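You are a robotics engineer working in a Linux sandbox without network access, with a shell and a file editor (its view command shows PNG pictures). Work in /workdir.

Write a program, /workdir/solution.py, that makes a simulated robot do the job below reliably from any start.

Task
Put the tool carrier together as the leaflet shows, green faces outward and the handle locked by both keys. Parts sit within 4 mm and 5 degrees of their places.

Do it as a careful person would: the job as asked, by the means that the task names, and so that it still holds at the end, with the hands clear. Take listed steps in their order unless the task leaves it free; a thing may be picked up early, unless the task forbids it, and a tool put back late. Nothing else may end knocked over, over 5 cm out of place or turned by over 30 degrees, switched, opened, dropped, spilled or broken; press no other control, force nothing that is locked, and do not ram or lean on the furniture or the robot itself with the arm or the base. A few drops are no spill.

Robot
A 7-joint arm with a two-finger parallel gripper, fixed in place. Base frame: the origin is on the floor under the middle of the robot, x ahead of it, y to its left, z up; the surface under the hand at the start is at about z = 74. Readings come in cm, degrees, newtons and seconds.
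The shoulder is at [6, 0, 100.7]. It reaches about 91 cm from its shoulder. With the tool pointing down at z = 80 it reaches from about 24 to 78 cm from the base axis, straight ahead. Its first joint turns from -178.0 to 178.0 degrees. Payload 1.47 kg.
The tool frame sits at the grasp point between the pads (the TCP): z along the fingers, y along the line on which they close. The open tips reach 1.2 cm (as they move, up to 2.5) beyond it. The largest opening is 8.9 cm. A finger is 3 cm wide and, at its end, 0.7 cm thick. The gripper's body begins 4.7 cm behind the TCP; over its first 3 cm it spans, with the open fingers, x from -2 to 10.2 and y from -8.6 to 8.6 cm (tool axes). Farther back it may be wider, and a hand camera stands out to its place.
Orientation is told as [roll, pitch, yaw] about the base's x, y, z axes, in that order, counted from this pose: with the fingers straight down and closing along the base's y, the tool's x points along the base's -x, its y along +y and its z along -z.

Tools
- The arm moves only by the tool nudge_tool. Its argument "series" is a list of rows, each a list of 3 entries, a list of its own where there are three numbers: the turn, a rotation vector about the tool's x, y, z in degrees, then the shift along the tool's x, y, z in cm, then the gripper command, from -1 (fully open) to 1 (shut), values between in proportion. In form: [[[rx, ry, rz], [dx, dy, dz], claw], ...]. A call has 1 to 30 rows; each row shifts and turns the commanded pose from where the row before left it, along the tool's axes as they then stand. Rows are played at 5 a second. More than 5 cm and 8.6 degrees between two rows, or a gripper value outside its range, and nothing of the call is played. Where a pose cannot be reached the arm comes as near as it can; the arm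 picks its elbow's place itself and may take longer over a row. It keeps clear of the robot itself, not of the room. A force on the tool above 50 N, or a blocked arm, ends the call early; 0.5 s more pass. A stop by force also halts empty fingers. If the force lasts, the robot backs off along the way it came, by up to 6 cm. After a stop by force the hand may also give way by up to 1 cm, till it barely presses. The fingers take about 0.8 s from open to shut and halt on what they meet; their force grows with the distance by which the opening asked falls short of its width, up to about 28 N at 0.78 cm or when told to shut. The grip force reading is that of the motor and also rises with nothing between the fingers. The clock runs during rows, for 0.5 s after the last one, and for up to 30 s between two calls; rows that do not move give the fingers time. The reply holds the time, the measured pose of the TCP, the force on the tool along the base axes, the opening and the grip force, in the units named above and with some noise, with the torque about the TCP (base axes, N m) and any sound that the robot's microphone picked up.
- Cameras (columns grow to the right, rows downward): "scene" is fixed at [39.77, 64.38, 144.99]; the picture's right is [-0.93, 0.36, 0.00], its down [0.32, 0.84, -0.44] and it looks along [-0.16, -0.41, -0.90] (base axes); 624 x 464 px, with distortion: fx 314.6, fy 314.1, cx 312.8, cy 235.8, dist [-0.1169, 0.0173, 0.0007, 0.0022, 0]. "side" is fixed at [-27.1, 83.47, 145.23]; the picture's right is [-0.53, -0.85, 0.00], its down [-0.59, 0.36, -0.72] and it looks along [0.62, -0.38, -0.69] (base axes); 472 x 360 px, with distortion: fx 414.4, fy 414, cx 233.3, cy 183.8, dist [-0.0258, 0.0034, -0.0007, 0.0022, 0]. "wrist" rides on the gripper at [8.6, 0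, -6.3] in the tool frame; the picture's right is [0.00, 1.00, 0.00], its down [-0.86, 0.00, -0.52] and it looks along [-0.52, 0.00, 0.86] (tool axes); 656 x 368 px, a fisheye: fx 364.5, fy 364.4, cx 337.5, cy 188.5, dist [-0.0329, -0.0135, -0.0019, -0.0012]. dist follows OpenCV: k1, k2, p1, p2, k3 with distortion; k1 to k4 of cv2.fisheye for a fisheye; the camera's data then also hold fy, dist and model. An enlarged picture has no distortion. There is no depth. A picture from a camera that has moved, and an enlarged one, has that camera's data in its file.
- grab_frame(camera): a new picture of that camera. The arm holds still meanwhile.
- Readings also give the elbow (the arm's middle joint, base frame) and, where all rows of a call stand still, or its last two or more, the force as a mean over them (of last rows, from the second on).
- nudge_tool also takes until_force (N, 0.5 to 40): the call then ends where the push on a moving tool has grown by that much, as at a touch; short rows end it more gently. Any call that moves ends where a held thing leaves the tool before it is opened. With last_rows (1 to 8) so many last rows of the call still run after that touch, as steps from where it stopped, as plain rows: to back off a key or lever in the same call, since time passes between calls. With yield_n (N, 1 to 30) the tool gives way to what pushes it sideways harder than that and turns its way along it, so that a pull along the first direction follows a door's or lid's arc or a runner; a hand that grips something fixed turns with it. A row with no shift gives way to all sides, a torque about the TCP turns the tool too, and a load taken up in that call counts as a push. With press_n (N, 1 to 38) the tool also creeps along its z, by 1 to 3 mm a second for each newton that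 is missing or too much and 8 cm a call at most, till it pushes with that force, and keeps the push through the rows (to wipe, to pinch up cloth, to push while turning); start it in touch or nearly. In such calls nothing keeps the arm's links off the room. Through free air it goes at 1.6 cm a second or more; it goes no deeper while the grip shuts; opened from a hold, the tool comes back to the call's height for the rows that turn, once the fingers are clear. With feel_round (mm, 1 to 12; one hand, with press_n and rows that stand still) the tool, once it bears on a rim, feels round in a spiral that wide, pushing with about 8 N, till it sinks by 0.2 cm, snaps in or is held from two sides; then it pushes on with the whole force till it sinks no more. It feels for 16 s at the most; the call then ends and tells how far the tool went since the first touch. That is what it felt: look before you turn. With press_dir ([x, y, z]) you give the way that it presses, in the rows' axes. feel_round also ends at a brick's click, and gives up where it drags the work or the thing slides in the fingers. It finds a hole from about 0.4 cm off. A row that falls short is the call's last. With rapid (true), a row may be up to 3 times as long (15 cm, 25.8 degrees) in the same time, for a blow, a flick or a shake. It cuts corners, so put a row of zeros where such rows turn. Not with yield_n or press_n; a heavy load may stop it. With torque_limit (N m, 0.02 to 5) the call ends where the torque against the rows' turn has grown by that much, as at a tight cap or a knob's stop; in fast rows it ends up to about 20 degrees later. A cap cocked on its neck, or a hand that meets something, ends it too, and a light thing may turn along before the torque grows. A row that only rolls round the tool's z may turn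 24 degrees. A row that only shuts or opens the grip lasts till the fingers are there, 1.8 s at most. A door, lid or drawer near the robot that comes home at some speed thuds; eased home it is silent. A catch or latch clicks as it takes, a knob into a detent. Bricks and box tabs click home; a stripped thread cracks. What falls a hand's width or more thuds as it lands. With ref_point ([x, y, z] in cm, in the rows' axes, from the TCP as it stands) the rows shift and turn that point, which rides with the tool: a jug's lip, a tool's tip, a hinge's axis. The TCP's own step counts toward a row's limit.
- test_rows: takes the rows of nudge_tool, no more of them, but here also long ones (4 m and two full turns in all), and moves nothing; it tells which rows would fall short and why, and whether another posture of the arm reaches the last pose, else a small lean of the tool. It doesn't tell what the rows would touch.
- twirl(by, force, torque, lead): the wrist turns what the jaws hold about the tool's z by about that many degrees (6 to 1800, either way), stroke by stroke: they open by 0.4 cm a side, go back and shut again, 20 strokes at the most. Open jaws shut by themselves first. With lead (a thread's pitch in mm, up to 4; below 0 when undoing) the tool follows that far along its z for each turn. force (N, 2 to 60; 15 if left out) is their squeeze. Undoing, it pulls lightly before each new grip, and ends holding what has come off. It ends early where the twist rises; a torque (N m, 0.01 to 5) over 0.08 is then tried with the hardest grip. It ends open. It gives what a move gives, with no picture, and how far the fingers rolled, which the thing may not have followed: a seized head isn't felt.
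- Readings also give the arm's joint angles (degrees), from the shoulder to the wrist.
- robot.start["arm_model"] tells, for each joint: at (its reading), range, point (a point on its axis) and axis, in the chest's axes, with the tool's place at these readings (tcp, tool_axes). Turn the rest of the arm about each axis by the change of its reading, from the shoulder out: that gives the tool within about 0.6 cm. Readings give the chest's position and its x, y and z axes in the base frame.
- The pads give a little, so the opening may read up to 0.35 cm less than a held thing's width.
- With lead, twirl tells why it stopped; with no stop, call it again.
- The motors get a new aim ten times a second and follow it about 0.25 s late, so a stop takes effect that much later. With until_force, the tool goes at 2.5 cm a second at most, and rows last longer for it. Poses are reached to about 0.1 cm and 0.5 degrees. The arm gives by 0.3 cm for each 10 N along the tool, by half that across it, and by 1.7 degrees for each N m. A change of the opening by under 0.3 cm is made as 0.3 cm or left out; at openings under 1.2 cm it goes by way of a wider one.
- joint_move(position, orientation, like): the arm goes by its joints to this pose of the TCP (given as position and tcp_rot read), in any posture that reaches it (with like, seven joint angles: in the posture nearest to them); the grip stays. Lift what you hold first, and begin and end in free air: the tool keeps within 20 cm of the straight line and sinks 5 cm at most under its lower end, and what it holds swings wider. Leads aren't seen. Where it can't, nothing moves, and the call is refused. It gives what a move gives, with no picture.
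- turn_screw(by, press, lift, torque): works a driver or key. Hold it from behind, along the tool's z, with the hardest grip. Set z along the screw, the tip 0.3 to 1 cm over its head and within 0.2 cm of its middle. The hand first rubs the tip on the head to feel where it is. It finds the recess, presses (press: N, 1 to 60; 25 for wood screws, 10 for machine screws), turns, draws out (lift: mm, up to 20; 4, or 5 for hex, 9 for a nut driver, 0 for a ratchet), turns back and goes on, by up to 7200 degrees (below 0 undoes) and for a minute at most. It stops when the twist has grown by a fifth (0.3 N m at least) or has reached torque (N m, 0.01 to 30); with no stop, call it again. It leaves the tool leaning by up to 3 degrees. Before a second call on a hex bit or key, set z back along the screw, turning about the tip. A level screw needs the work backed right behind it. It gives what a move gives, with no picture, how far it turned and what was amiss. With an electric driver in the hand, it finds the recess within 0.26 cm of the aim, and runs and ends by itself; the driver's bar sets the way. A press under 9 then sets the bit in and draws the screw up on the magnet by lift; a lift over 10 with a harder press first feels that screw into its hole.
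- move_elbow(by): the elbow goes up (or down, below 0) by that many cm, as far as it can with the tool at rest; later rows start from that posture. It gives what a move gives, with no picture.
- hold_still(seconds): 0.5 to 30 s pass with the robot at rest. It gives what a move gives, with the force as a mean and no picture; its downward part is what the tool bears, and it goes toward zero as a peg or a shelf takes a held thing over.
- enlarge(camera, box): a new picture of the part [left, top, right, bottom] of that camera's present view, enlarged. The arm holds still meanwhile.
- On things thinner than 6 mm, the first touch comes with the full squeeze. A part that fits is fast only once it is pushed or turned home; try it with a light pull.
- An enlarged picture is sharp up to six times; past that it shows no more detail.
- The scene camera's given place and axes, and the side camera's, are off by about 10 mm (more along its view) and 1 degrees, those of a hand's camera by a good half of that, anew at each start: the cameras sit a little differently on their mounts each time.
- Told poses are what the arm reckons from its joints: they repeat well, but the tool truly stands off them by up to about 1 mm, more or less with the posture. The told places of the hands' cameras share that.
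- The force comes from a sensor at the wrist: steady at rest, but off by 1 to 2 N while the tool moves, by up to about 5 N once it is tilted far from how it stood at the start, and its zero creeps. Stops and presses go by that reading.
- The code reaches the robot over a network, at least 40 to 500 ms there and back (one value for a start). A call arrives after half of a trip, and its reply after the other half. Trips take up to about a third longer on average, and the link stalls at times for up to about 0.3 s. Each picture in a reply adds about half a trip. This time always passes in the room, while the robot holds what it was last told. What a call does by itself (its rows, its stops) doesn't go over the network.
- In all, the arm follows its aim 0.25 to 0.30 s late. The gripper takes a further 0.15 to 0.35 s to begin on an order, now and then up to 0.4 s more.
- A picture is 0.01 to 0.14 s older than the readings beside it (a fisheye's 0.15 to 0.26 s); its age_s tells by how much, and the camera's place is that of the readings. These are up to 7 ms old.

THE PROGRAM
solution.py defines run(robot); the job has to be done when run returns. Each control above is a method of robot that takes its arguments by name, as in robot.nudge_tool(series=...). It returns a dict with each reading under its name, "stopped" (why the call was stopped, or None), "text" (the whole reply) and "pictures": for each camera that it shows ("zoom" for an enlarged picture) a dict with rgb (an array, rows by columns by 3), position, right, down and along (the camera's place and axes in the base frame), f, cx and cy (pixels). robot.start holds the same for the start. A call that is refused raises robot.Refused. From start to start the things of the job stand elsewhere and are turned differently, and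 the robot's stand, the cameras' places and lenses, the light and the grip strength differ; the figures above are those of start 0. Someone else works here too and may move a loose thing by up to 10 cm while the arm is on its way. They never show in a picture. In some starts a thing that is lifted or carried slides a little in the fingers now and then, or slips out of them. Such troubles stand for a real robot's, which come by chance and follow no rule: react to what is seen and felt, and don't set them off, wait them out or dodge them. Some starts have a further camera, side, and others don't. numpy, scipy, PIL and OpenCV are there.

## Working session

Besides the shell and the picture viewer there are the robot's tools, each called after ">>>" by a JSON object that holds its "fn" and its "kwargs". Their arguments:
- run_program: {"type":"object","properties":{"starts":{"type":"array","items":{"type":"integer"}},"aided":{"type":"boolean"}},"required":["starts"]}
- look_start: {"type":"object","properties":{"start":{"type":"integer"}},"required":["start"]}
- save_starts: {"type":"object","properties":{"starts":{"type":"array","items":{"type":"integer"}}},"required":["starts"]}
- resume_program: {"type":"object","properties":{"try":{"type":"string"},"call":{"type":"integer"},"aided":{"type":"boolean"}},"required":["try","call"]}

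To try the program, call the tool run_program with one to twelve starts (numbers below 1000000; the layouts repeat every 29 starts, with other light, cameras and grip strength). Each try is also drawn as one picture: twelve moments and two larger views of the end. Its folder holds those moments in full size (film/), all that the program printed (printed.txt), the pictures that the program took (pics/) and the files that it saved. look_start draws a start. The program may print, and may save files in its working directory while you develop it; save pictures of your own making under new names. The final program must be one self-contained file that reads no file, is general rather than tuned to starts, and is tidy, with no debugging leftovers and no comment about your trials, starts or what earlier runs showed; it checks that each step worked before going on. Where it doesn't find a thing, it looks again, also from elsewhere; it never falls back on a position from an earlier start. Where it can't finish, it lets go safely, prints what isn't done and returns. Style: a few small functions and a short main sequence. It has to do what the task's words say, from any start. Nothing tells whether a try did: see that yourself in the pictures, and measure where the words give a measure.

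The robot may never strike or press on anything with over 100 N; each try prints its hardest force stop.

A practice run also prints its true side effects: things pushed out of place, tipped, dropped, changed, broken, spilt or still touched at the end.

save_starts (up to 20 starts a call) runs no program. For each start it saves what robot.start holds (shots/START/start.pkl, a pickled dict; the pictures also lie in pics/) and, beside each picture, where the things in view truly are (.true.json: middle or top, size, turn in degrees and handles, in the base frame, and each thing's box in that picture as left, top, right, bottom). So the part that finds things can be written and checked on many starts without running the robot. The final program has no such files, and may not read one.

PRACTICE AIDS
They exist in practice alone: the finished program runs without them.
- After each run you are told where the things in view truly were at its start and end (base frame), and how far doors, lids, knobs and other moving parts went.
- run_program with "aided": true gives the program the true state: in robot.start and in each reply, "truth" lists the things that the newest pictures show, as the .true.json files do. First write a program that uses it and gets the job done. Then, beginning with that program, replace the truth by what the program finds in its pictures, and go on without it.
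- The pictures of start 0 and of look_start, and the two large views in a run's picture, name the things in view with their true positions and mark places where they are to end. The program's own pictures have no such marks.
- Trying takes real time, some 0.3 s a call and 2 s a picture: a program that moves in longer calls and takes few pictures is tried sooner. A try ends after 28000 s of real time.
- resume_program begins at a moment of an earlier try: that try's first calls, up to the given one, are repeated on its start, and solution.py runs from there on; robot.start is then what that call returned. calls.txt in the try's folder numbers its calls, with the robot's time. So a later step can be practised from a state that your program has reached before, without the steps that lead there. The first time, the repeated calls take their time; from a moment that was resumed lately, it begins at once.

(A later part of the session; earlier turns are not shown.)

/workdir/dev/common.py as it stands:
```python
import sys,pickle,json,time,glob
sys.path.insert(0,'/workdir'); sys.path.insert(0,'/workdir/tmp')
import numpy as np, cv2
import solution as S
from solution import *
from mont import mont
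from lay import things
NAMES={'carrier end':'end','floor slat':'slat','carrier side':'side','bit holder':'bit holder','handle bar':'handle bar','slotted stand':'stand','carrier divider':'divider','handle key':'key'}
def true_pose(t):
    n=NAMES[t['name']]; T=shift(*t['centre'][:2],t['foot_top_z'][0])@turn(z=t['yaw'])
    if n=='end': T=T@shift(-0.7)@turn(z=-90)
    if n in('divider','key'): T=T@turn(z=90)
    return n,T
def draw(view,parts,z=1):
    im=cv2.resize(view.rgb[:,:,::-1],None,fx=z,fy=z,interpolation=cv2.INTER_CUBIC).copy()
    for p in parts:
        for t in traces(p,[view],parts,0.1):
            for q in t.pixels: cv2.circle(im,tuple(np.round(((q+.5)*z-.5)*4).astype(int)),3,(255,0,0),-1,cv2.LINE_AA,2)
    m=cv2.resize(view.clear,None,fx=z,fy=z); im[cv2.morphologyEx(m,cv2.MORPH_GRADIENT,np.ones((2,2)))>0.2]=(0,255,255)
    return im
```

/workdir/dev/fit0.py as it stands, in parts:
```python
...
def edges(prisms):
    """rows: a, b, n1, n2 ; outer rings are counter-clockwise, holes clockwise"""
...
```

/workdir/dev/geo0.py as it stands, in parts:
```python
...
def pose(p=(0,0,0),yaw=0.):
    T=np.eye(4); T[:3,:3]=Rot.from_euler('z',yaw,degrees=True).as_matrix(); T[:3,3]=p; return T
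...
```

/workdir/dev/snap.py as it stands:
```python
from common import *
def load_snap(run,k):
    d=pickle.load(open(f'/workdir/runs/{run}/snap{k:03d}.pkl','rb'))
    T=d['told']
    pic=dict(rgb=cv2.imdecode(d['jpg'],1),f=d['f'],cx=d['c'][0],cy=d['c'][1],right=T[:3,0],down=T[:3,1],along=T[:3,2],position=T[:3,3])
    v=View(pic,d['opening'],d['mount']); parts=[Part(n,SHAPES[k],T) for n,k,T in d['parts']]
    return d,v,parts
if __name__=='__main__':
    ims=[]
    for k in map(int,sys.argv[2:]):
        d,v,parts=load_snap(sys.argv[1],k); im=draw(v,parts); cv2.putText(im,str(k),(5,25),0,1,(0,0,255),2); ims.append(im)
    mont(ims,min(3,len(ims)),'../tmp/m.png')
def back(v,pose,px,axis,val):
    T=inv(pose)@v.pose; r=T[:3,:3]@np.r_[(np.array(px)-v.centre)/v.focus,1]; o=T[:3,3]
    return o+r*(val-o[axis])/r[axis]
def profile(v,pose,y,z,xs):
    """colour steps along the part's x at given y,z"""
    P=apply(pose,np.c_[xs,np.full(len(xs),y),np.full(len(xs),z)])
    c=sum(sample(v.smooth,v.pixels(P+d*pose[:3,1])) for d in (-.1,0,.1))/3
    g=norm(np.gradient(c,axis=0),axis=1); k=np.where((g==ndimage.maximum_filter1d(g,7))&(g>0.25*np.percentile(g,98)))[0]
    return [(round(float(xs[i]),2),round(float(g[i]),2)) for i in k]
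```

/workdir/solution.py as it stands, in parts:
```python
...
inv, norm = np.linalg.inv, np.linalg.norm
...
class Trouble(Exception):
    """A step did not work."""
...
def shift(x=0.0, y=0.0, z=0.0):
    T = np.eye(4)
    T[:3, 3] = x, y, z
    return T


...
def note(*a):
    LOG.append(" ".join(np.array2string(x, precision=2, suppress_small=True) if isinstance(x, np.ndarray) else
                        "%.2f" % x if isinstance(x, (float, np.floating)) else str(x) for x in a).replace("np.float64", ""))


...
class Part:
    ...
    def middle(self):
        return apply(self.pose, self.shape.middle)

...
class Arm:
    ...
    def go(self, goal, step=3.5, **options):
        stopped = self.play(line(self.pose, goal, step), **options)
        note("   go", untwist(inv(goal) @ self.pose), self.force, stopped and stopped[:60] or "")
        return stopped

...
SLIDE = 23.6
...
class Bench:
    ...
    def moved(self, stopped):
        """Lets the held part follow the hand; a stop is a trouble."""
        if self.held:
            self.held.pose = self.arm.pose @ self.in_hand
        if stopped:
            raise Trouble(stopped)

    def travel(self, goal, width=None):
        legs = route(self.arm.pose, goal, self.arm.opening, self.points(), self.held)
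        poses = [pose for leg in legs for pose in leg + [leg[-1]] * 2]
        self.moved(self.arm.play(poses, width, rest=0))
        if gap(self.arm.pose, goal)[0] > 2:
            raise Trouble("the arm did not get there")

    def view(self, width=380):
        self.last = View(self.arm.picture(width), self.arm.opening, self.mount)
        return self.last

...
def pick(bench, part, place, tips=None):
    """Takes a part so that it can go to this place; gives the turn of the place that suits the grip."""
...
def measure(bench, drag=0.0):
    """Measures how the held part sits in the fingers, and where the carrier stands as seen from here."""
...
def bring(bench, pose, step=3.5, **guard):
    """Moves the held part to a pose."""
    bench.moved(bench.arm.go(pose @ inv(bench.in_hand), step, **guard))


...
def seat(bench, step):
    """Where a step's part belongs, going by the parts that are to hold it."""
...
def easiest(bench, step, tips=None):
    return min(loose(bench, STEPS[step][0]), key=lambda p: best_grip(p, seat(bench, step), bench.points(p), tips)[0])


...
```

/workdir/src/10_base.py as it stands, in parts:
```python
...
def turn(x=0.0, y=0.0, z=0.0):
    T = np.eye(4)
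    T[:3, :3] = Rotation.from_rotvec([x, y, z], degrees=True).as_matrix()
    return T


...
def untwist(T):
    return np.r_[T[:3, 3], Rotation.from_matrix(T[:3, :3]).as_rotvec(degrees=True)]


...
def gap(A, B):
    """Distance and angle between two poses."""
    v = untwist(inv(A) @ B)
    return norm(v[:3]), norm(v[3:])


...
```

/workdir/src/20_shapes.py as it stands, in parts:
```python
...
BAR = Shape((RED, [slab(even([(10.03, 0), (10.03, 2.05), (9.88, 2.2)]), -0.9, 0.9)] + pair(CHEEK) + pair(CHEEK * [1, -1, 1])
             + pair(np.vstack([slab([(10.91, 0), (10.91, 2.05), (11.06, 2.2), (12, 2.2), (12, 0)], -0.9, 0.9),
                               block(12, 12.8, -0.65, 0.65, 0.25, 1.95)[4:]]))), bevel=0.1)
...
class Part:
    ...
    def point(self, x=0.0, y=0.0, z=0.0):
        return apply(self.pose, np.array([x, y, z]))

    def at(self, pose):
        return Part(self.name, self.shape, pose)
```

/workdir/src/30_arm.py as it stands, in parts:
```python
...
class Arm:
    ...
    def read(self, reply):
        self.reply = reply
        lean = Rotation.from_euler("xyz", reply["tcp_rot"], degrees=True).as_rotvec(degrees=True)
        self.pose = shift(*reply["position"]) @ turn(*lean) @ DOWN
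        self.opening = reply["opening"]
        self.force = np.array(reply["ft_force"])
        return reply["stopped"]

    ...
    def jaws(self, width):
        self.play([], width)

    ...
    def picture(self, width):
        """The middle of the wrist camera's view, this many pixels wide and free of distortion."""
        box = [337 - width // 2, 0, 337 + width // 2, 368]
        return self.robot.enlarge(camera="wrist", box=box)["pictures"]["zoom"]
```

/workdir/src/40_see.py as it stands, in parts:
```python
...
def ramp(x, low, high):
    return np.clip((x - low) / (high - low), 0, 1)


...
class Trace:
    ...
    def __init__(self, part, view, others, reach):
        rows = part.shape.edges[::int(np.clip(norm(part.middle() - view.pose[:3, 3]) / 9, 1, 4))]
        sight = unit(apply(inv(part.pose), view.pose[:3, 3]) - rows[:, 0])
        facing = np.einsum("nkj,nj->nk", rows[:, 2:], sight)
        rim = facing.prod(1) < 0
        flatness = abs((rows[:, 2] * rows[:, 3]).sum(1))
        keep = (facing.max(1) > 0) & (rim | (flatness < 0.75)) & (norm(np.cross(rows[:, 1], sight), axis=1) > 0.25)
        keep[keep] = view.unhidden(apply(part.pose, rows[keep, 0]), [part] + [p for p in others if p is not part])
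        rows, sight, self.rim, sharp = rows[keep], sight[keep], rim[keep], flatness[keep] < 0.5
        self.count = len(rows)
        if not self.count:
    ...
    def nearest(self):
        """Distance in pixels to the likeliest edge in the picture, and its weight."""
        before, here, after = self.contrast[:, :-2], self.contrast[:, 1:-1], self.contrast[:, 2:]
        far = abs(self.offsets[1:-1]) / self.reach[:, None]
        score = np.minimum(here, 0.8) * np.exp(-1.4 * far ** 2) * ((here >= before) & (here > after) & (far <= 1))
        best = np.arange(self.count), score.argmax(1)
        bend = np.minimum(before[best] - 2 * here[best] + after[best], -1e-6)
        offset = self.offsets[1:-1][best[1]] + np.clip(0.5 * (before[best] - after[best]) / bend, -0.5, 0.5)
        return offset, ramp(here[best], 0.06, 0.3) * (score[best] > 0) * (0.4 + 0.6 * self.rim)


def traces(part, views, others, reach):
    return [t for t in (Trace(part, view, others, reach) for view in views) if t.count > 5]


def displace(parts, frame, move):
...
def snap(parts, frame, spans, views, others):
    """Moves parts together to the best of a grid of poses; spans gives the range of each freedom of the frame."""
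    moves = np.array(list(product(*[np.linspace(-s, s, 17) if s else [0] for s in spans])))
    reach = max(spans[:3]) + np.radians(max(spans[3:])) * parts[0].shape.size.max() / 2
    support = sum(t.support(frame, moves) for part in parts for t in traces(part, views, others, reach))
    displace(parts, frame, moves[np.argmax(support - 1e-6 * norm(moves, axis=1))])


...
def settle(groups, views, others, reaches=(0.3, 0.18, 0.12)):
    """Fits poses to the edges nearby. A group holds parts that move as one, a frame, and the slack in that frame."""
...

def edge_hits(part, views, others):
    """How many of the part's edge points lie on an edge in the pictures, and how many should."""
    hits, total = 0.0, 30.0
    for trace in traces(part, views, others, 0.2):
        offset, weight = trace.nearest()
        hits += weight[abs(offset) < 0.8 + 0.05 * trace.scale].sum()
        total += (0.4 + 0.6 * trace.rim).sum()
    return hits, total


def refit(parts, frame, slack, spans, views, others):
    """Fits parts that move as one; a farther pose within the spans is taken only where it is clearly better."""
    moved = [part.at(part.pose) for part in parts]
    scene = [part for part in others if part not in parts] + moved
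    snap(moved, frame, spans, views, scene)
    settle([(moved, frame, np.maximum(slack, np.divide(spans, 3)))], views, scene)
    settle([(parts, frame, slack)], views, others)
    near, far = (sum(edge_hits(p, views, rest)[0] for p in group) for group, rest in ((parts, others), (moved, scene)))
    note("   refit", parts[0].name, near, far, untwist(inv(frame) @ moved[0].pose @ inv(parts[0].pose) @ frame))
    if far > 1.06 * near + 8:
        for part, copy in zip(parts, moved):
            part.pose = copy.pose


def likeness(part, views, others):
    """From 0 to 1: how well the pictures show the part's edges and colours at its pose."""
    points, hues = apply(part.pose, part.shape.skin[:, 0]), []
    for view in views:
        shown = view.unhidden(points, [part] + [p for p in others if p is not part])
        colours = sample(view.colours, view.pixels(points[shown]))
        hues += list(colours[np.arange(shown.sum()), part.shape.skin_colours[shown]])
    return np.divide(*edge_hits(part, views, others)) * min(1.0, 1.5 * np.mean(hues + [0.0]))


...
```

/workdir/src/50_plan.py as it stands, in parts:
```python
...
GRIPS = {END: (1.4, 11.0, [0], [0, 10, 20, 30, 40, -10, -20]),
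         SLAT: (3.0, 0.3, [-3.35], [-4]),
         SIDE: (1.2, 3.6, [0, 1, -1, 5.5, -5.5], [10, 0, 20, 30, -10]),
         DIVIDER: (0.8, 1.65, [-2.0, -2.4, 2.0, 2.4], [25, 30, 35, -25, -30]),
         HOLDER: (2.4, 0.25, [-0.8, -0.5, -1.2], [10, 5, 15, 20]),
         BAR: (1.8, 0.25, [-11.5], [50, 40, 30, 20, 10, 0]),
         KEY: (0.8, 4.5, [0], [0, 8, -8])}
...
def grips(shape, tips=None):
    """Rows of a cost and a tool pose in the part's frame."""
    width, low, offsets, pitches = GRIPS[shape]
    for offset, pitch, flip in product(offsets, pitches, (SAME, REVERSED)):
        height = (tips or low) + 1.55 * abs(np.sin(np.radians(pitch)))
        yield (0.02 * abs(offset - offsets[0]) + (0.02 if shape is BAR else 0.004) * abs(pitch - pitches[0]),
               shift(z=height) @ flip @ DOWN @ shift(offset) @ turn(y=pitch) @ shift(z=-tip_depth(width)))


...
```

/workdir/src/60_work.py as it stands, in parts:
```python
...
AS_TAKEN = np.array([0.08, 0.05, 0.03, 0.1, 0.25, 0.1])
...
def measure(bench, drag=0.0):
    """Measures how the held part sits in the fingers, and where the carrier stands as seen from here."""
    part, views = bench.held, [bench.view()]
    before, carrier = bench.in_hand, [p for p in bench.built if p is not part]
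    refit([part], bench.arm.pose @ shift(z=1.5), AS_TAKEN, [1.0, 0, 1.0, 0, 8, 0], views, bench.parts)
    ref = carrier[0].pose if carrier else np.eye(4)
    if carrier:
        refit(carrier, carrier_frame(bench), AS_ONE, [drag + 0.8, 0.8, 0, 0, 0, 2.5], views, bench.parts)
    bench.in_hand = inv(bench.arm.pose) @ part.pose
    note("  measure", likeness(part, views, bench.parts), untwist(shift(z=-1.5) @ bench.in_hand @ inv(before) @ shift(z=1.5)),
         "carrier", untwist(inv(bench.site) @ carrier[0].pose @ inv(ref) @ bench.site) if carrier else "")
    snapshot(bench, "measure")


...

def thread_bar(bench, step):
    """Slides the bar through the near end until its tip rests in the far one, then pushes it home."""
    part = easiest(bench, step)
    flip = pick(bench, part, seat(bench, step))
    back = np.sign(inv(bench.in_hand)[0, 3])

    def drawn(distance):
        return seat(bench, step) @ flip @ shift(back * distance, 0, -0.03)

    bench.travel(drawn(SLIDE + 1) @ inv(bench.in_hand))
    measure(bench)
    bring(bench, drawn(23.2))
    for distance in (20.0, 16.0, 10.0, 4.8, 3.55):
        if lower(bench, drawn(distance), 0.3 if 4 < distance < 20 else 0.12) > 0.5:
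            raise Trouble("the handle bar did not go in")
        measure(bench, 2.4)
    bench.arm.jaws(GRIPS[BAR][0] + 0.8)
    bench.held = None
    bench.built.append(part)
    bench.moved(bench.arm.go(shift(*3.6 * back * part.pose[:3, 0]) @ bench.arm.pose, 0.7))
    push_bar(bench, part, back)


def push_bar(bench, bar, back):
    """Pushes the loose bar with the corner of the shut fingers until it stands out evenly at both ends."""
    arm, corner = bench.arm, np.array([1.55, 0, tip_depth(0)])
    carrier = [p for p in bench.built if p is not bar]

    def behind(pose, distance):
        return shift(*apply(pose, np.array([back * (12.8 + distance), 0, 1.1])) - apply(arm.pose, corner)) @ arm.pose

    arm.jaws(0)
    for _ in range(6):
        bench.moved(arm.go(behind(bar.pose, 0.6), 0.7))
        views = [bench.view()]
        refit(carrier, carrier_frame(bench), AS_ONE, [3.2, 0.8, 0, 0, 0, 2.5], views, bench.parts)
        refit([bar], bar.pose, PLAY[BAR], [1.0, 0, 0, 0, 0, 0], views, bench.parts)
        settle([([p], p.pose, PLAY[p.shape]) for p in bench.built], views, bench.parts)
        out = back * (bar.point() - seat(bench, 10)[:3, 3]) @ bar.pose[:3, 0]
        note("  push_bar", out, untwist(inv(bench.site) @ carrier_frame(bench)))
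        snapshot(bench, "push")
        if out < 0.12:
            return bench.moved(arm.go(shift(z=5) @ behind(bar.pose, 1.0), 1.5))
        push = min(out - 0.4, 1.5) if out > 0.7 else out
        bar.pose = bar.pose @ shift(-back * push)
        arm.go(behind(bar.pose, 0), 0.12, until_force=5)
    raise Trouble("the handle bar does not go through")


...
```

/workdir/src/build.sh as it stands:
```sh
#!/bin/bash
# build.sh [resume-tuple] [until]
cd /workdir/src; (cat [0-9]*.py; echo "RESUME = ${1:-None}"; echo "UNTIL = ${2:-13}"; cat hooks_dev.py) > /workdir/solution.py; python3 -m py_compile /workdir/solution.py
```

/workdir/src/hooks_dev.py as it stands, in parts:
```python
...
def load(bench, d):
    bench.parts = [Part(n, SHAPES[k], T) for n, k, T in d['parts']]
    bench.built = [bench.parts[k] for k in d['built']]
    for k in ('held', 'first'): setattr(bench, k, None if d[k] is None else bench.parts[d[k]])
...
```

```bash
cd /workdir/src; cat > hooks_bar.py <<'EOF'

def do_step(bench, step):
    part = easiest(bench, step)
    flip = pick(bench, part, seat(bench, step))
    back = np.sign(inv(bench.in_hand)[0, 3])
    def drawn(distance, dy=0, dz=0):
        return seat(bench, step) @ flip @ shift(back * distance, dy, dz)
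    def where():
        bench.view(200)
        ends = [t for t in bench.arm.robot.truth if t['name'] == 'carrier end']
        e = min(ends, key=lambda t: norm(np.array(t['centre']) - part.middle()))
        b = [t for t in bench.arm.robot.truth if t['name'] == 'handle bar'][0]
        return np.array(e['centre']), b['foot_top_z']
    bench.travel(drawn(SLIDE + 1) @ inv(bench.in_hand))
    measure(bench)
    e0, _ = where()
    for speed, dy, dz in [(s, dy, dz) for dy, dz in ((0, 0), (0, 0.12), (0, 0.24), (0, -0.12), (0.15, 0.12), (-0.15, 0.12)) for s in (1.6, 0.15)]:
        bring(bench, drawn(24.2, dy, dz)); bring(bench, drawn(23.1, dy, dz))
        _, z = where()
        bench.arm.go(drawn(19.9, dy, dz) @ inv(bench.in_hand), speed); bench.moved(None)
        f = bench.arm.force
        e1, z1 = where()
        bench.arm.go(drawn(24.0, dy, dz) @ inv(bench.in_hand), 2.1); bench.moved(None)
        e2, _ = where()
        ax = -back * drawn(0)[:3, 0]
        note("EXP", speed, dy, dz, z, z1, "drag", (e1 - e0) @ ax, "back", (e2 - e1) @ ax, "side", (e2 - e0) @ drawn(0)[:3, 1], f)
        if abs((e2 - e0) @ ax) > 0.25:
            for p in bench.built: p.pose = shift(*(e2 - e0) * [1, 1, 0]) @ p.pose
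        e0 = e2
        bring(bench, drawn(23.1, 0, 0.12)); measure(bench)
    raise Trouble('done')
EOF
./build.sh "('018_start0',10)"; cat hooks_bar.py >> ../solution.py
```

```text
(no output)
```

>>> {"fn": "resume_program", "kwargs": {"try": "018_start0", "call": 282, "aided": true}}

```text
start 0: the program ran to its end; ended at 888 s after 117 calls; force stops 0; side effects: fr rail2 was pushed out of place; fr rail1 was pushed out of place; tt handle is still touched; picture: runs/020_start0/film.png
truly, at the start (base frame, cm): carrier end middle [33.3, 57.9, 81.5], turned -47.0 degrees; carrier end middle [57.6, 35.9, 81.5], turned -138.0 degrees; floor slat middle [47.7, 54.7, 74.7], turned 54.0 degrees; floor slat middle [51.4, 45.2, 74.7], turned 48.0 degrees; floor slat middle [51.0, 17.9, 74.7], turned -40.0 degrees; carrier side middle [31.4, 69.1, 77.2], turned 61.0 degrees; carrier divider middle [21.4, 45.0, 76.4], turned 61.0 degrees; handle key middle [29.1, 40.8, 77.3], turned 61.0 degrees; carrier side middle [19.4, 67.8, 77.2], turned -127.0 degrees; carrier divider middle [23.8, 49.2, 76.4], turned 61.0 degrees; handle key middle [31.5, 45.0, 77.3], turned 61.0 degrees; bit holder middle [38.1, 34.5, 74.8], turned -141.0 degrees; handle bar middle [16.9, 76.4, 75.1], turned 50.0 degrees; slotted stand middle [24.7, 46.0, 74.9], turned -29.0 degrees
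truly, at the end (base frame, cm): carrier end middle [74.9, 12.2, 81.5], turned 137.0 degrees; carrier end middle [62.3, 24.0, 81.5], turned -44.0 degrees; floor slat middle [70.7, 20.4, 75.9], turned -43.0 degrees; floor slat middle [66.5, 15.9, 75.9], turned -43.0 degrees; floor slat middle [68.6, 18.1, 75.9], turned 137.0 degrees; carrier side middle [72.2, 21.9, 77.2], turned 137.0 degrees; carrier divider middle [71.0, 15.7, 78.5], turned 137.0 degrees; handle key middle [29.1, 40.8, 77.3], turned 60.0 degrees; carrier side middle [65.0, 14.3, 77.2], turned -43.0 degrees; carrier divider middle [66.1, 20.4, 78.5], turned 137.0 degrees; handle key middle [31.5, 45.0, 77.3], turned 60.0 degrees; bit holder middle [68.5, 18.1, 80.0], turned -43.0 degrees; handle bar middle [51.7, 34.0, 86.8], turned -43.0 degrees; slotted stand middle [24.8, 46.1, 74.9], turned -30.0 degrees; carrier leaflet middle [59.5, 76.2, 87.3], turned -47.0 degrees; soccer ball middle [81.6, 39.3, 84.2], turned -51.0 degrees
 step); save(bench, step + 1)
    ~~~~~~~^^^^^^^^^^^^^
  File "solution.py", line 1415, in do_step
    raise Trouble('done')
<run_path>.Trouble: done
```

```bash
cd /workdir; grep -E "EXP|measure" runs/020_start0/log.txt | cut -c1-170
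```

```text
  measure 0.86 [-0.01 -0.07  0.    0.01 -0.01 -0.  ] carrier [ 0.02  0.04  0.    0.   -0.    0.08] #2
EXP 1.60 0 0 [85.6, 87.9] [85.7, 87.9] drag 2.12 back -0.14 side -0.10 [-0.1 -0.1 -1.4]
  measure 0.87 [-0.04  0.01 -0.   -0.01 -0.02  0.01] carrier [ 0.08 -0.06  0.    0.   -0.    0.32] #3
EXP 0.15 0 0 [85.6, 87.9] [85.7, 88.1] drag 1.98 back -0.14 side 0.04 [-1.   0.3 -1. ]
  measure 0.87 [-0.04 -0.03 -0.    0.01 -0.03 -0.  ] carrier [-0.08  0.01  0.01 -0.   -0.   -0.02] #4
EXP 1.60 0 0.12 [85.7, 88.1] [85.7, 88.1] drag 0.00 back 0.00 side 0.00 [ 0.1 -0.1 -1.6]
  measure 0.87 [ 0.05 -0.    0.01  0.01 -0.01 -0.01] carrier [-0.    0.02  0.01  0.   -0.    0.01] #5
EXP 0.15 0 0.12 [85.7, 88.1] [85.6, 88.1] drag 0.00 back 0.00 side 0.00 [ 0.  -0.2 -1.7]
  measure 0.87 [ 0.    0.01  0.01  0.02 -0.03 -0.01] carrier [ 0.01  0.    0.    0.   -0.    0.1 ] #6
EXP 1.60 0 0.24 [85.7, 88.2] [85.8, 88.2] drag 2.12 back -0.21 side -0.04 [-0.2  0.4 -1.5]
  measure 0.87 [-0.02 -0.01  0.    0.01 -0.04 -0.01] carrier [-0.01 -0.03  0.   -0.   -0.   -0.02] #7
EXP 0.15 0 0.24 [85.8, 88.3] [85.6, 88.1] drag 0.00 back 0.00 side 0.00 [-0.2 -0.2 -1.7]
  measure 0.87 [ 0.02  0.02  0.01 -0.   -0.03  0.  ] carrier [-0.01  0.01  0.    0.   -0.    0.04] #8
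EXP 1.60 0 -0.12 [85.4, 87.9] [85.4, 87.9] drag 2.77 back -0.22 side -0.00 [-1.3  1.7 -1.4]
  measure 0.87 [-0.06  0.02 -0.01  0.01 -0.04 -0.01] carrier [ 0.09 -0.06 -0.   -0.    0.   -0.16] #9
EXP 0.15 0 -0.12 [85.5, 87.9] [85.7, 87.9] drag 1.84 back -0.22 side -0.02 [-2.4  1.7 -1.1]
  measure 0.86 [-0.02 -0.01 -0.   -0.   -0.01  0.  ] carrier [-0.02 -0.02  0.   -0.    0.   -0.15] #10
EXP 1.60 0.15 0.12 [85.9, 88.1] [85.8, 88.1] drag 1.99 back -0.22 side 0.12 [-0.7  1.1 -1.7]
  measure 0.87 [-0.03 -0.02 -0.01  0.01 -0.02 -0.01] carrier [ 0.02 -0.04  0.   -0.   -0.   -0.35] #11
EXP 0.15 0.15 0.12 [85.7, 88.1] [85.6, 88.1] drag 0.00 back 0.00 side 0.00 [-0.3 -0.4 -1.5]
  measure 0.86 [ 0.09  0.03  0.02 -0.03  0.01  0.03] carrier [-0.04 -0.    0.01 -0.   -0.   -0.37] #12
EXP 1.60 -0.15 0.12 [85.7, 88.2] [85.6, 88.2] drag 0.36 back 0.00 side 0.06 [ 0.5 -0.3 -1.9]
  measure 0.85 [ 0.01 -0.06  0.01  0.08 -0.02 -0.07] carrier [ 0.05 -0.06  0.   -0.   -0.   -0.33] #13
EXP 0.15 -0.15 0.12 [85.5, 88.1] [85.7, 88.3] drag 1.91 back -0.21 side -0.06 [-2.5  2.1 -1.2]
  measure 0.85 [-0.05  0.01  0.    0.03 -0.07 -0.03] carrier [-0.03  0.01  0.01 -0.   -0.   -0.1 ] #14
```

```bash
cd /workdir; grep -E "EXP|refit handle" runs/020_start0/log.txt | cut -c1-110; cd dev; cat > t_bar.py <<'EOF'
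from snap import *
for k in range(2,15):
    d,v,parts=load_snap('020_start0',k); b=parts[d['held']]; f=v.tool@shift(z=1.5)
    out=[]
    for sl in ([.08,.05,.03,.1,3,.1],[.02,.05,.02,.1,3,.1],[1,1,1,1,3,1]):
        c=b.at(b.pose); settle([([c],f,np.array(sl))],[v],[c]+[p for p in parts if p is not b],(0.2,0.12,0.08,0.08))
        out+=[np.round([c.point(-11)[2],c.point(12)[2]],2)]
    print(k,np.round([b.point(-11)[2],b.point(12)[2]],2),*out)
EOF
python3 t_bar.py
```

```text
   refit handle bar 232.58 232.59 [-0.02  0.    0.02  0.   -0.02 -0.  ]
EXP 1.60 0 0 [85.6, 87.9] [85.7, 87.9] drag 2.12 back -0.14 side -0.10 [-0.1 -0.1 -1.4]
   refit handle bar 234.48 234.47 [ 0.03 -0.   -0.03 -0.   -0.19  0.  ]
EXP 0.15 0 0 [85.6, 87.9] [85.7, 88.1] drag 1.98 back -0.14 side 0.04 [-1.   0.3 -1. ]
   refit handle bar 235.20 236.20 [-0.   -0.    0.   -0.   -0.17  0.  ]
EXP 1.60 0 0.12 [85.7, 88.1] [85.7, 88.1] drag 0.00 back 0.00 side 0.00 [ 0.1 -0.1 -1.6]
   refit handle bar 232.80 236.48 [-0.02 -0.    0.03 -0.   -0.2   0.  ]
EXP 0.15 0 0.12 [85.7, 88.1] [85.6, 88.1] drag 0.00 back 0.00 side 0.00 [ 0.  -0.2 -1.7]
   refit handle bar 234.60 237.60 [-0.02 -0.    0.03  0.   -0.21 -0.  ]
EXP 1.60 0 0.24 [85.7, 88.2] [85.8, 88.2] drag 2.12 back -0.21 side -0.04 [-0.2  0.4 -1.5]
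   refit handle bar 234.39 235.99 [ 0.03 -0.   -0.02  0.   -0.4  -0.  ]
EXP 0.15 0 0.24 [85.8, 88.3] [85.6, 88.1] drag 0.00 back 0.00 side 0.00 [-0.2 -0.2 -1.7]
   refit handle bar 234.80 236.60 [-0.02 -0.    0.03 -0.   -0.2   0.  ]
EXP 1.60 0 -0.12 [85.4, 87.9] [85.4, 87.9] drag 2.77 back -0.22 side -0.00 [-1.3  1.7 -1.4]
   refit handle bar 237.06 236.66 [-0.   -0.    0.01  0.   -0.21 -0.  ]
EXP 0.15 0 -0.12 [85.5, 87.9] [85.7, 87.9] drag 1.84 back -0.22 side -0.02 [-2.4  1.7 -1.1]
   refit handle bar 233.00 233.00 [ 0.01  0.   -0.01  0.   -0.05 -0.  ]
EXP 1.60 0.15 0.12 [85.9, 88.1] [85.8, 88.1] drag 1.99 back -0.22 side 0.12 [-0.7  1.1 -1.7]
   refit handle bar 234.69 235.60 [ 0.08  0.   -0.08  0.   -0.34 -0.  ]
EXP 0.15 0.15 0.12 [85.7, 88.1] [85.6, 88.1] drag 0.00 back 0.00 side 0.00 [-0.3 -0.4 -1.5]
   refit handle bar 232.60 233.00 [-0.02  0.    0.03  0.   -0.14 -0.  ]
EXP 1.60 -0.15 0.12 [85.7, 88.2] [85.6, 88.2] drag 0.36 back 0.00 side 0.06 [ 0.5 -0.3 -1.9]
   refit handle bar 229.00 111.20 [-0.03  0.    0.04 -0.03 -0.3   0.03]
EXP 0.15 -0.15 0.12 [85.5, 88.1] [85.7, 88.3] drag 1.91 back -0.21 side -0.06 [-2.5  2.1 -1.2]
   refit handle bar 229.95 113.00 [-0.03 -0.    0.04 -0.01 -0.37  0.01]
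2 [85.65 85.65] [85.65 85.62] [85.65 85.62] [85.62 85.62]
3 [85.78 85.77] [85.78 85.74] [85.78 85.74] [85.75 85.73]
4 [85.83 85.84] [85.82 85.77] [85.82 85.78] [85.82 85.77]
5 [85.85 85.86] [85.84 85.75] [85.84 85.79] [85.81 85.74]
6 [85.88 85.88] [85.88 85.77] [85.88 85.8 ] [85.85 85.76]
7 [85.88 85.86] [85.87 85.74] [85.87 85.77] [85.83 85.73]
8 [85.84 85.82] [85.84 85.71] [85.84 85.74] [85.8  85.69]
9 [85.8 85.8] [85.8  85.71] [85.8  85.72] [85.79 85.71]
10 [85.85 85.88] [85.85 85.87] [85.85 85.87] [85.86 85.87]
11 [85.91 85.93] [85.91 85.89] [85.91 85.9 ] [85.96 85.9 ]
12 [85.87 85.81] [85.86 85.74] [85.86 85.78] [85.84 85.71]
13 [85.88 85.81] [85.87 85.68] [85.87 85.72] [85.82 85.66]
14 [85.88 85.87] [85.87 85.7 ] [85.87 85.73] [85.81 85.66]
```

```bash
cd /workdir/src; python3 - <<'EOF'
def sub(f,a,b,n=1):
    s=open(f).read(); assert a in s,(f,a); open(f,'w').write(s.replace(a,b) if n==0 else s.replace(a,b,n))
sub('40_see.py','''        rows = part.shape.edges[::int(np.clip(norm(part.middle() - view.pose[:3, 3]) / 9, 1, 4))]
''','''        self.stride = int(np.clip(norm(part.middle() - view.pose[:3, 3]) / 9, 1, 4))
        rows = part.shape.edges[::self.stride]
''')
sub('40_see.py','''        return offset, ramp(here[best], 0.06, 0.3) * (score[best] > 0) * (0.4 + 0.6 * self.rim)
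''','''        return offset, ramp(here[best], 0.06, 0.3) * (score[best] > 0) * (0.4 + 0.6 * self.rim)

    def hits(self):
        """How many of the points lie on an edge in the picture."""
        offset, weight = self.nearest()
        return weight[abs(offset) < 0.8 + 0.05 * self.scale].sum()
''')
s=open('40_see.py').read()
a=s.index('def edge_hits('); b=s.index('def refit(')
s=s[:a]+s[b:]
s=s.replace('''    near, far = (sum(edge_hits(p, views, rest)[0] for p in group) for group, rest in ((parts, others), (moved, scene)))
''','''    near, far = (sum(t.stride * t.hits() for part in group for t in traces(part, views, rest, 0.2))
                 for group, rest in ((parts, others), (moved, scene)))
''').replace('if far > 1.06 * near + 8:','if far > 1.06 * near + 12:')
s=s.replace('''    return np.divide(*edge_hits(part, views, others)) * min(1.0, 1.5 * np.mean(hues + [0.0]))
''','''    edges = traces(part, views, others, 0.2)
    share = sum(t.hits() for t in edges) / (30 + sum((0.4 + 0.6 * t.rim).sum() for t in edges))
    return share * min(1.0, 1.5 * np.mean(hues + [0.0]))
''')
s=s.replace('''    moves = np.array(list(product(*[np.linspace(-s, s, 17) if s else [0] for s in spans])))''','''    moves = np.array(list(product(*[np.linspace(-s, s, 17) if s else [0] for s in spans])))''')
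open('40_see.py','w').write(s)
sub('50_plan.py','[50, 40, 30, 20, 10, 0]','[55, 50, 45, 40, 30, 20]')
sub('50_plan.py','(0.02 if shape is BAR else 0.004)','(0.05 if shape is BAR else 0.004)')
s=open('60_work.py').read()
s=s.replace('''    refit([part], bench.arm.pose @ shift(z=1.5), AS_TAKEN, [1.0''','''    slack = AS_TAKEN * [1, 1, 1, 1, 5 if part.shape is BAR else 1, 1]
    refit([part], bench.arm.pose @ shift(z=1.5), slack, [1.0''')
a=s.index('def thread_bar('); b=s.index('def push_bar(')
s=s[:a]+'''def slide_bar(bench, flip, distance):
    """Slides the held bar on until it is this far short of its place; where it catches, it tries a little aside."""
    arm, bar = bench.arm, bench.held
    back = np.sign(inv(bench.in_hand)[0, 3])

    def drawn(by, aside=0.0, up=0.0):
        # A bar that runs low wedges itself in a hole, so it goes a little high and nose up.
        hole = seat(bench, 10) @ flip @ shift(9.3 * back, aside, up + (0.2 if by > 20 else 0.06))
        return hole @ turn(y=0.4 * back) @ shift(back * (by - 9.3))

    def short():
        return gap(seat(bench, 10) @ flip, bar.pose)[0]

    for offset in ((0, 0), (0, 0.15), (0.15, 0.05), (-0.15, 0.05), (0, -0.15)):
        start = short()
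        bring(bench, drawn(start + 0.7 * any(offset), *offset), 0.3)
        arm.go(drawn(distance, *offset) @ inv(bench.in_hand), 0.3 if 4.5 < distance < 18 else 0.15, until_force=3)
        bench.moved(None)
        note("  slide", distance, offset, untwist(inv(drawn(distance, *offset)) @ bar.pose), arm.force @ bar.pose[:3, :3])
        measure(bench, max(start - distance, 0))
        if short() < distance + 0.35:
            return
    raise Trouble("the handle bar catches in a hole")


def thread_bar(bench, step):
    """Slides the bar through the near end until its tip rests in the far one, then pushes it home."""
    bar = easiest(bench, step)
    flip = pick(bench, bar, seat(bench, step))
    back = np.sign(inv(bench.in_hand)[0, 3])
    bench.travel(seat(bench, step) @ flip @ shift(back * (SLIDE + 0.5)) @ inv(bench.in_hand))
    measure(bench)
    for distance in (23.2, 21.0, 19.0, 16.0, 12.0, 8.0, 4.7, 3.4):
        slide_bar(bench, flip, distance)
    bench.arm.jaws(GRIPS[BAR][0] + 0.8)
    bench.held = None
    bench.built.append(bar)
    bench.moved(bench.arm.go(shift(*3.6 * back * bar.pose[:3, 0]) @ bench.arm.pose, 0.7))
    push_bar(bench, bar, back)


'''+s[b:]
open('60_work.py','w').write(s)
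EOF
grep -n edge_hits *.py; ./build.sh "('018_start0',10)"
```

```text
(no output)
```

>>> {"fn": "resume_program", "kwargs": {"try": "018_start0", "call": 282, "aided": true}}

```text
start 0: the program ran to its end; ended at 856 s after 65 calls; force stops 0; side effects: tt handle is still touched; picture: runs/021_start0/film.png
truly, at the start (base frame, cm): carrier end middle [33.3, 57.9, 81.5], turned -47.0 degrees; carrier end middle [57.6, 35.9, 81.5], turned -138.0 degrees; floor slat middle [47.7, 54.7, 74.7], turned 54.0 degrees; floor slat middle [51.4, 45.2, 74.7], turned 48.0 degrees; floor slat middle [51.0, 17.9, 74.7], turned -40.0 degrees; carrier side middle [31.4, 69.1, 77.2], turned 61.0 degrees; carrier divider middle [21.4, 45.0, 76.4], turned 61.0 degrees; handle key middle [29.1, 40.8, 77.3], turned 61.0 degrees; carrier side middle [19.4, 67.8, 77.2], turned -127.0 degrees; carrier divider middle [23.8, 49.2, 76.4], turned 61.0 degrees; handle key middle [31.5, 45.0, 77.3], turned 61.0 degrees; bit holder middle [38.1, 34.5, 74.8], turned -141.0 degrees; handle bar middle [16.9, 76.4, 75.1], turned 50.0 degrees; slotted stand middle [24.7, 46.0, 74.9], turned -29.0 degrees
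truly, at the end (base frame, cm): carrier end middle [70.1, 16.8, 81.7], turned 138.0 degrees; carrier end middle [56.6, 29.0, 81.5], turned -42.0 degrees; floor slat middle [65.0, 25.5, 76.2], turned -42.0 degrees; floor slat middle [60.9, 21.0, 76.2], turned -42.0 degrees; floor slat middle [63.0, 23.3, 76.2], turned 138.0 degrees; carrier side middle [66.7, 26.8, 78.8], turned 138.0 degrees; carrier divider middle [65.7, 20.6, 79.0], turned 138.0 degrees; handle key middle [29.1, 40.8, 77.3], turned 60.0 degrees; carrier side middle [59.7, 19.1, 78.8], turned -42.0 degrees; carrier divider middle [60.7, 25.2, 78.7], turned 138.0 degrees; handle key middle [31.5, 45.0, 77.3], turned 60.0 degrees; bit holder middle [63.3, 22.9, 80.4], turned -42.0 degrees; handle bar middle [61.6, 24.4, 86.9], turned -42.0 degrees; slotted stand middle [24.8, 46.1, 74.9], turned -30.0 degrees; soccer ball middle [81.6, 39.3, 84.2], turned -51.0 degrees; walnut rail middle [69.7, 10.6, 74.9], turned 48.0 degrees
 "solution.py", line 1334, in push_bar
    raise Trouble("the handle bar does not go through")
<run_path>.Trouble: the handle bar does not go through
```

```bash
cd /workdir; grep -vE "^   go|refit handle|truth" runs/021_start0/log.txt | cut -c1-150
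```

```text
pick handle bar 1.13 [-13.57   0.     2.97] 55.00 2.70 0 [ 88.12  66.13  76.99 -38.4  -34.16 -43.11]
  sight handle bar 0.87 [-0.04 -0.05  0.    0.   -0.   -0.06] #1
  grip 1.80 [-0.5  1.4 -0.3] [ 0.05 -0.03  0.    0.22 -0.2  -0.02]
   refit end 464.59 461.30 [ 0.    0.03  0.    0.    0.   -0.16]
  measure 0.79 [-0.05 -0.04 -0.01 -0.01 -0.18  0.01] carrier [ 0.    0.03 -0.    0.    0.    0.12] #2
  slide 23.20 (0, 0) [ 0.01  0.02  0.05 -0.28  0.07 -0.04] [ 0.11 -0.42 -1.5 ]
   refit end 569.72 569.70 [ 0.    0.    0.    0.   -0.   -0.01]
  measure 0.78 [-0.02 -0.02 -0.   -0.01 -0.11  0.01] carrier [ 0.01 -0.03 -0.01  0.    0.    0.11] #3
   STOP 295 stopped in row 10: the force on the tool changed by as much 
  slide 21.00 (0, 0) [-1.03 -0.    0.1  -0.11 -0.21 -0.21] [-0.54 -0.61 -1.5 ]
   refit end 666.37 648.61 [-0.03 -0.12 -0.01 -0.    0.    0.73]
  measure 0.79 [-0.02  0.01 -0.01 -0.02  0.    0.01] carrier [-0.45  0.01  0.01 -0.   -0.   -0.01] #4
   STOP 298 stopped in row 9: the force on the tool changed by as much a
  slide 21.00 (0, 0.15) [-1.27 -0.08  0.01 -0.17 -0.22 -0.31] [-0.39 -0.47 -1.4 ]
   refit end 629.78 609.37 [-0.01  0.18  0.01  0.   -0.   -1.07]
  measure 0.79 [-0.02 -0.03 -0.01  0.02 -0.15 -0.01] carrier [-0.3  -0.02 -0.   -0.   -0.   -0.03] #5
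   STOP 301 stopped in row 14: the force on the tool changed by as much 
  slide 21.00 (0.15, 0.05) [-0.74 -0.03  0.   -0.11 -0.07 -0.08] [ 0.1  -0.57 -1.8 ]
   refit end 742.99 740.06 [-0.   -0.01 -0.   -0.    0.    0.06]
  measure 0.79 [ 0.02  0.02  0.   -0.02 -0.27  0.01] carrier [-0.14  0.   -0.   -0.    0.    0.02] #6
   STOP 304 stopped in row 10: the force on the tool changed by as much 
  slide 21.00 (-0.15, 0.05) [-0.58 -0.01 -0.01  0.06 -0.1  -0.17] [ 0.18 -0.36 -1.5 ]
   refit end 766.24 758.65 [-0.01 -0.03 -0.01 -0.    0.    0.17]
  measure 0.78 [ 0.    0.01 -0.    0.01 -0.36 -0.01] carrier [-0.39  0.1  -0.    0.   -0.    0.38] #7
  slide 21.00 (0, -0.15) [-0.01 -0.05  0.05 -0.22 -0.24  0.04] [ 0.26 -0.15 -1.3 ]
   refit end 930.39 931.80 [-0.   -0.02  0.   -0.   -0.    0.13]
  measure 0.79 [ 0.04 -0.03  0.    0.01 -0.22 -0.01] carrier [-0.04 -0.04 -0.01 -0.    0.    0.18] #8
  slide 19.00 (0, 0) [ 0.01 -0.06 -0.04 -0.22 -0.01 -0.22] [ 0.38 -0.58 -1.41]
   refit end 1195.98 1197.64 [-0.   -0.02 -0.   -0.    0.    0.1 ]
  measure 0.78 [ 0.02  0.    0.    0.01 -0.17 -0.01] carrier [-0.01  0.03 -0.01 -0.   -0.    0.05] #9
  slide 16.00 (0, 0) [ 0.07 -0.07  0.05 -0.   -0.14 -0.12] [ 0.6  -0.39 -1.71]
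   refit end 1354.78 1341.83 [ 0.   -0.02  0.   -0.    0.    0.14]
  measure 0.78 [-0.02 -0.02 -0.01  0.03 -0.2  -0.02] carrier [ 0.01 -0.01 -0.   -0.   -0.   -0.07] #10
  slide 12.00 (0, 0) [ 0.02 -0.   -0.05 -0.    0.06 -0.02] [-0.31 -0.27 -1.8 ]
   refit end 1686.94 916.74 [-0.14  0.41  0.03 -0.   -0.01 -2.04]
  measure 0.79 [ 0.02  0.02 -0.    0.01 -0.12 -0.01] carrier [-0.01  0.02 -0.01  0.   -0.   -0.11] #11
  slide 8.00 (0, 0) [ 0.07 -0.04 -0.   -0.    0.18 -0.  ] [ 0.04 -0.5  -1.6 ]
   refit end 2141.71 692.85 [-0.08  0.38  0.04 -0.01 -0.01 -1.36]
  measure 0.74 [ 0.01  0.01 -0.    0.01 -0.26 -0.01] carrier [ 0.    0.03 -0.02  0.01  0.   -0.05] #12
  slide 4.70 (0, 0) [ 0.07 -0.04 -0.03 -0.27 -0.06  0.14] [-0.01  0.15 -1.7 ]
   refit end 2228.30 763.80 [-0.05  0.26 -0.02  0.01 -0.   -0.66]
  measure 0.72 [ 0.02 -0.02  0.    0.02 -0.05 -0.02] carrier [-0.02 -0.02 -0.    0.01  0.01 -0.07] #13
  slide 3.40 (0, 0) [ 0.02  0.06  0.04 -0.11 -0.11  0.08] [-0.13 -0.77 -2.1 ]
   refit end 2250.61 2252.37 [ 0.  0. -0.  0. -0. -0.]
  measure 0.72 [-0.01  0.03 -0.   -0.01 -0.24  0.01] carrier [-0.01  0.03  0.01  0.01  0.01  0.  ] #14
   refit end 1995.95 1990.71 [-0.    0.   -0.    0.   -0.   -0.01]
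  push_bar 3.59 [-1.62 -0.1  -0.01  0.    0.    0.41] #15
   refit end 1218.01 2082.32 [-1.15  0.01 -0.01  0.01 -0.01 -0.08]
  push_bar 3.58 [-2.56 -0.1  -0.03  0.    0.    0.43] #16
   refit end 680.45 1250.83 [-1.08 -0.04 -0.1  -0.    0.02  0.32]
  push_bar 3.32 [-3.45 -0.12 -0.01  0.    0.    0.53] #17
   refit end 893.82 1670.86 [-1.12 -0.   -0.02 -0.   -0.   -0.16]
  push_bar 3.20 [-4.3  -0.13  0.05  0.    0.    0.55] #18
   refit end 929.54 1467.11 [-1.21  0.   -0.04 -0.01  0.   -0.2 ]
  push_bar 3.01 [-5.19 -0.09  0.11  0.    0.    0.24] #19
   refit end 906.93 1286.02 [-1.17 -0.15 -0.13 -0.   -0.01  0.97]
  push_bar 2.91 [-6.03 -0.24  0.12  0.    0.    1.1 ] #20
Traceback (most recent call last):
  File "solution.py", line 1398, in run
    do_step(bench, step); save(bench, step + 1)
    ~~~~~~~^^^^^^^^^^^^^
  File "solution.py", line 1342, in do_step
    thread_bar(bench, step)
    ~~~~~~~~~~^^^^^^^^^^^^^
  File "solution.py", line 1308, in thread_bar
    push_bar(bench, bar, back)
    ~~~~~~~~^^^^^^^^^^^^^^^^^^
  File "solution.py", line 1334, in push_bar
    raise Trouble("the handle bar does not go through")
<run_path>.Trouble: the handle bar does not go through
```

```bash
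cd /workdir/dev; python3 - <<'EOF'
import pickle,numpy as np
for run,o in (('021_start0',283),):
  L=pickle.load(open(f'../runs/{run}/calls.pkl','rb'))
  for i,(k,a,r) in enumerate(L):
    if k=='enlarge':
        print(i+o,[(t['name'][-4:],t['centre'],t['foot_top_z'],t['tilt']) for t in r['truth'] if t['name'] in('handle bar',) or (t['name']=='carrier end')], last)
    elif 'tcp_rot' in r: last=(r['position'][2],r['tcp_rot'][1])
EOF
python3 snap.py 021_start0 4 7 13 15 17 20
```

```text
284 [(' end', [64.8, 21.6, 81.5], [74.0, 89.0], 0), (' end', [52.1, 33.2, 81.5], [74.0, 89.0], 0), (' bar', [16.9, 76.4, 75.1], [74.0, 76.2], 0)] (84.04, 54.8)
290 [(' end', [64.8, 21.6, 81.5], [74.0, 89.0], 0), (' end', [52.1, 33.2, 81.5], [74.0, 89.0], 0), (' bar', [40.6, 43.7, 86.7], [85.6, 87.9], 0)] (88.7, 54.6)
293 [(' end', [64.8, 21.6, 81.5], [74.0, 89.0], 0), (' end', [52.1, 33.2, 81.5], [74.0, 89.0], 0), (' bar', [41.3, 43.0, 87.0], [85.8, 88.2], 1)] (88.83, 55.3)
296 [(' end', [65.1, 21.3, 81.5], [74.0, 89.0], 0), (' end', [52.5, 32.8, 81.5], [74.0, 89.1], 1), (' bar', [42.1, 42.2, 87.1], [85.8, 88.3], 1)] (88.82, 55.7)
299 [(' end', [65.4, 21.1, 81.5], [74.0, 89.0], 0), (' end', [52.7, 32.6, 81.5], [74.0, 89.0], 1), (' bar', [42.2, 42.0, 87.1], [85.9, 88.3], 1)] (88.9, 55.7)
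302 [(' end', [65.5, 21.0, 81.5], [74.0, 89.0], 0), (' end', [52.8, 32.5, 81.5], [74.0, 89.0], 1), (' bar', [42.9, 41.6, 86.9], [85.8, 88.0], 0)] (88.84, 55.7)
305 [(' end', [65.8, 20.7, 81.5], [74.0, 89.0], 0), (' end', [53.0, 32.2, 81.5], [74.0, 89.0], 0), (' bar', [43.0, 41.2, 86.9], [85.7, 88.0], 0)] (88.8, 56.0)
308 [(' end', [65.8, 20.7, 81.5], [74.0, 89.0], 0), (' end', [53.0, 32.2, 81.5], [74.0, 89.0], 0), (' bar', [43.7, 40.4, 86.8], [85.6, 87.9], 0)] (88.62, 56.5)
311 [(' end', [65.8, 20.7, 81.5], [74.0, 89.0], 0), (' end', [53.0, 32.2, 81.5], [74.0, 89.0], 0), (' bar', [45.2, 39.1, 86.7], [85.6, 87.9], 0)] (88.56, 56.5)
314 [(' end', [65.8, 20.7, 81.5], [74.0, 89.0], 0), (' end', [53.0, 32.2, 81.5], [74.0, 89.0], 0), (' bar', [47.4, 37.0, 86.8], [85.6, 88.0], 0)] (88.61, 56.8)
317 [(' end', [65.8, 20.7, 81.5], [74.0, 89.0], 0), (' end', [53.0, 32.2, 81.5], [74.0, 89.0], 0), (' bar', [50.4, 34.4, 86.8], [85.6, 88.0], 0)] (88.59, 56.8)
320 [(' end', [65.8, 20.7, 81.5], [74.0, 89.0], 0), (' end', [53.0, 32.2, 81.5], [74.0, 89.0], 0), (' bar', [53.5, 31.7, 86.8], [85.7, 88.0], 0)] (88.67, 56.8)
323 [(' end', [65.8, 20.7, 81.5], [74.0, 89.0], 0), (' end', [53.0, 32.2, 81.5], [74.0, 89.0], 0), (' bar', [55.9, 29.5, 86.8], [85.6, 88.1], 1)] (88.57, 57.3)
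326 [(' end', [65.9, 20.7, 81.5], [74.0, 89.0], 1), (' end', [53.0, 32.2, 81.5], [74.0, 89.0], 0), (' bar', [56.9, 28.7, 86.8], [85.7, 88.0], 0)] (88.62, 57.4)
331 [(' end', [65.8, 20.7, 81.5], [74.0, 89.0], 0), (' end', [53.0, 32.2, 81.5], [74.0, 89.0], 0), (' bar', [56.8, 28.9, 86.7], [85.6, 87.9], 0)] (86.74, 57.5)
334 [(' end', [66.5, 20.1, 81.5], [74.0, 89.0], 0), (' end', [53.7, 31.6, 81.5], [74.0, 89.0], 0), (' bar', [57.5, 28.2, 86.7], [85.6, 87.9], 0)] (86.85, 57.5)
337 [(' end', [67.2, 19.4, 81.5], [74.0, 89.1], 1), (' end', [54.3, 31.0, 81.5], [74.0, 89.0], 0), (' bar', [58.3, 27.4, 86.8], [85.6, 87.9], 0)] (86.77, 57.5)
340 [(' end', [67.9, 18.8, 81.5], [74.0, 89.1], 2), (' end', [55.0, 30.4, 81.5], [74.0, 89.0], 1), (' bar', [59.0, 26.8, 86.8], [85.7, 87.9], 0)] (86.81, 57.4)
343 [(' end', [68.6, 18.1, 81.6], [74.0, 89.1], 3), (' end', [55.7, 29.8, 81.5], [74.0, 89.1], 1), (' bar', [59.8, 26.0, 86.8], [85.7, 87.9], 0)] (86.72, 57.5)
346 [(' end', [69.3, 17.5, 81.6], [74.0, 89.2], 4), (' end', [56.3, 29.2, 81.5], [74.0, 89.1], 2), (' bar', [60.5, 25.4, 86.8], [85.7, 87.9], 0)] (86.86, 57.4)
```

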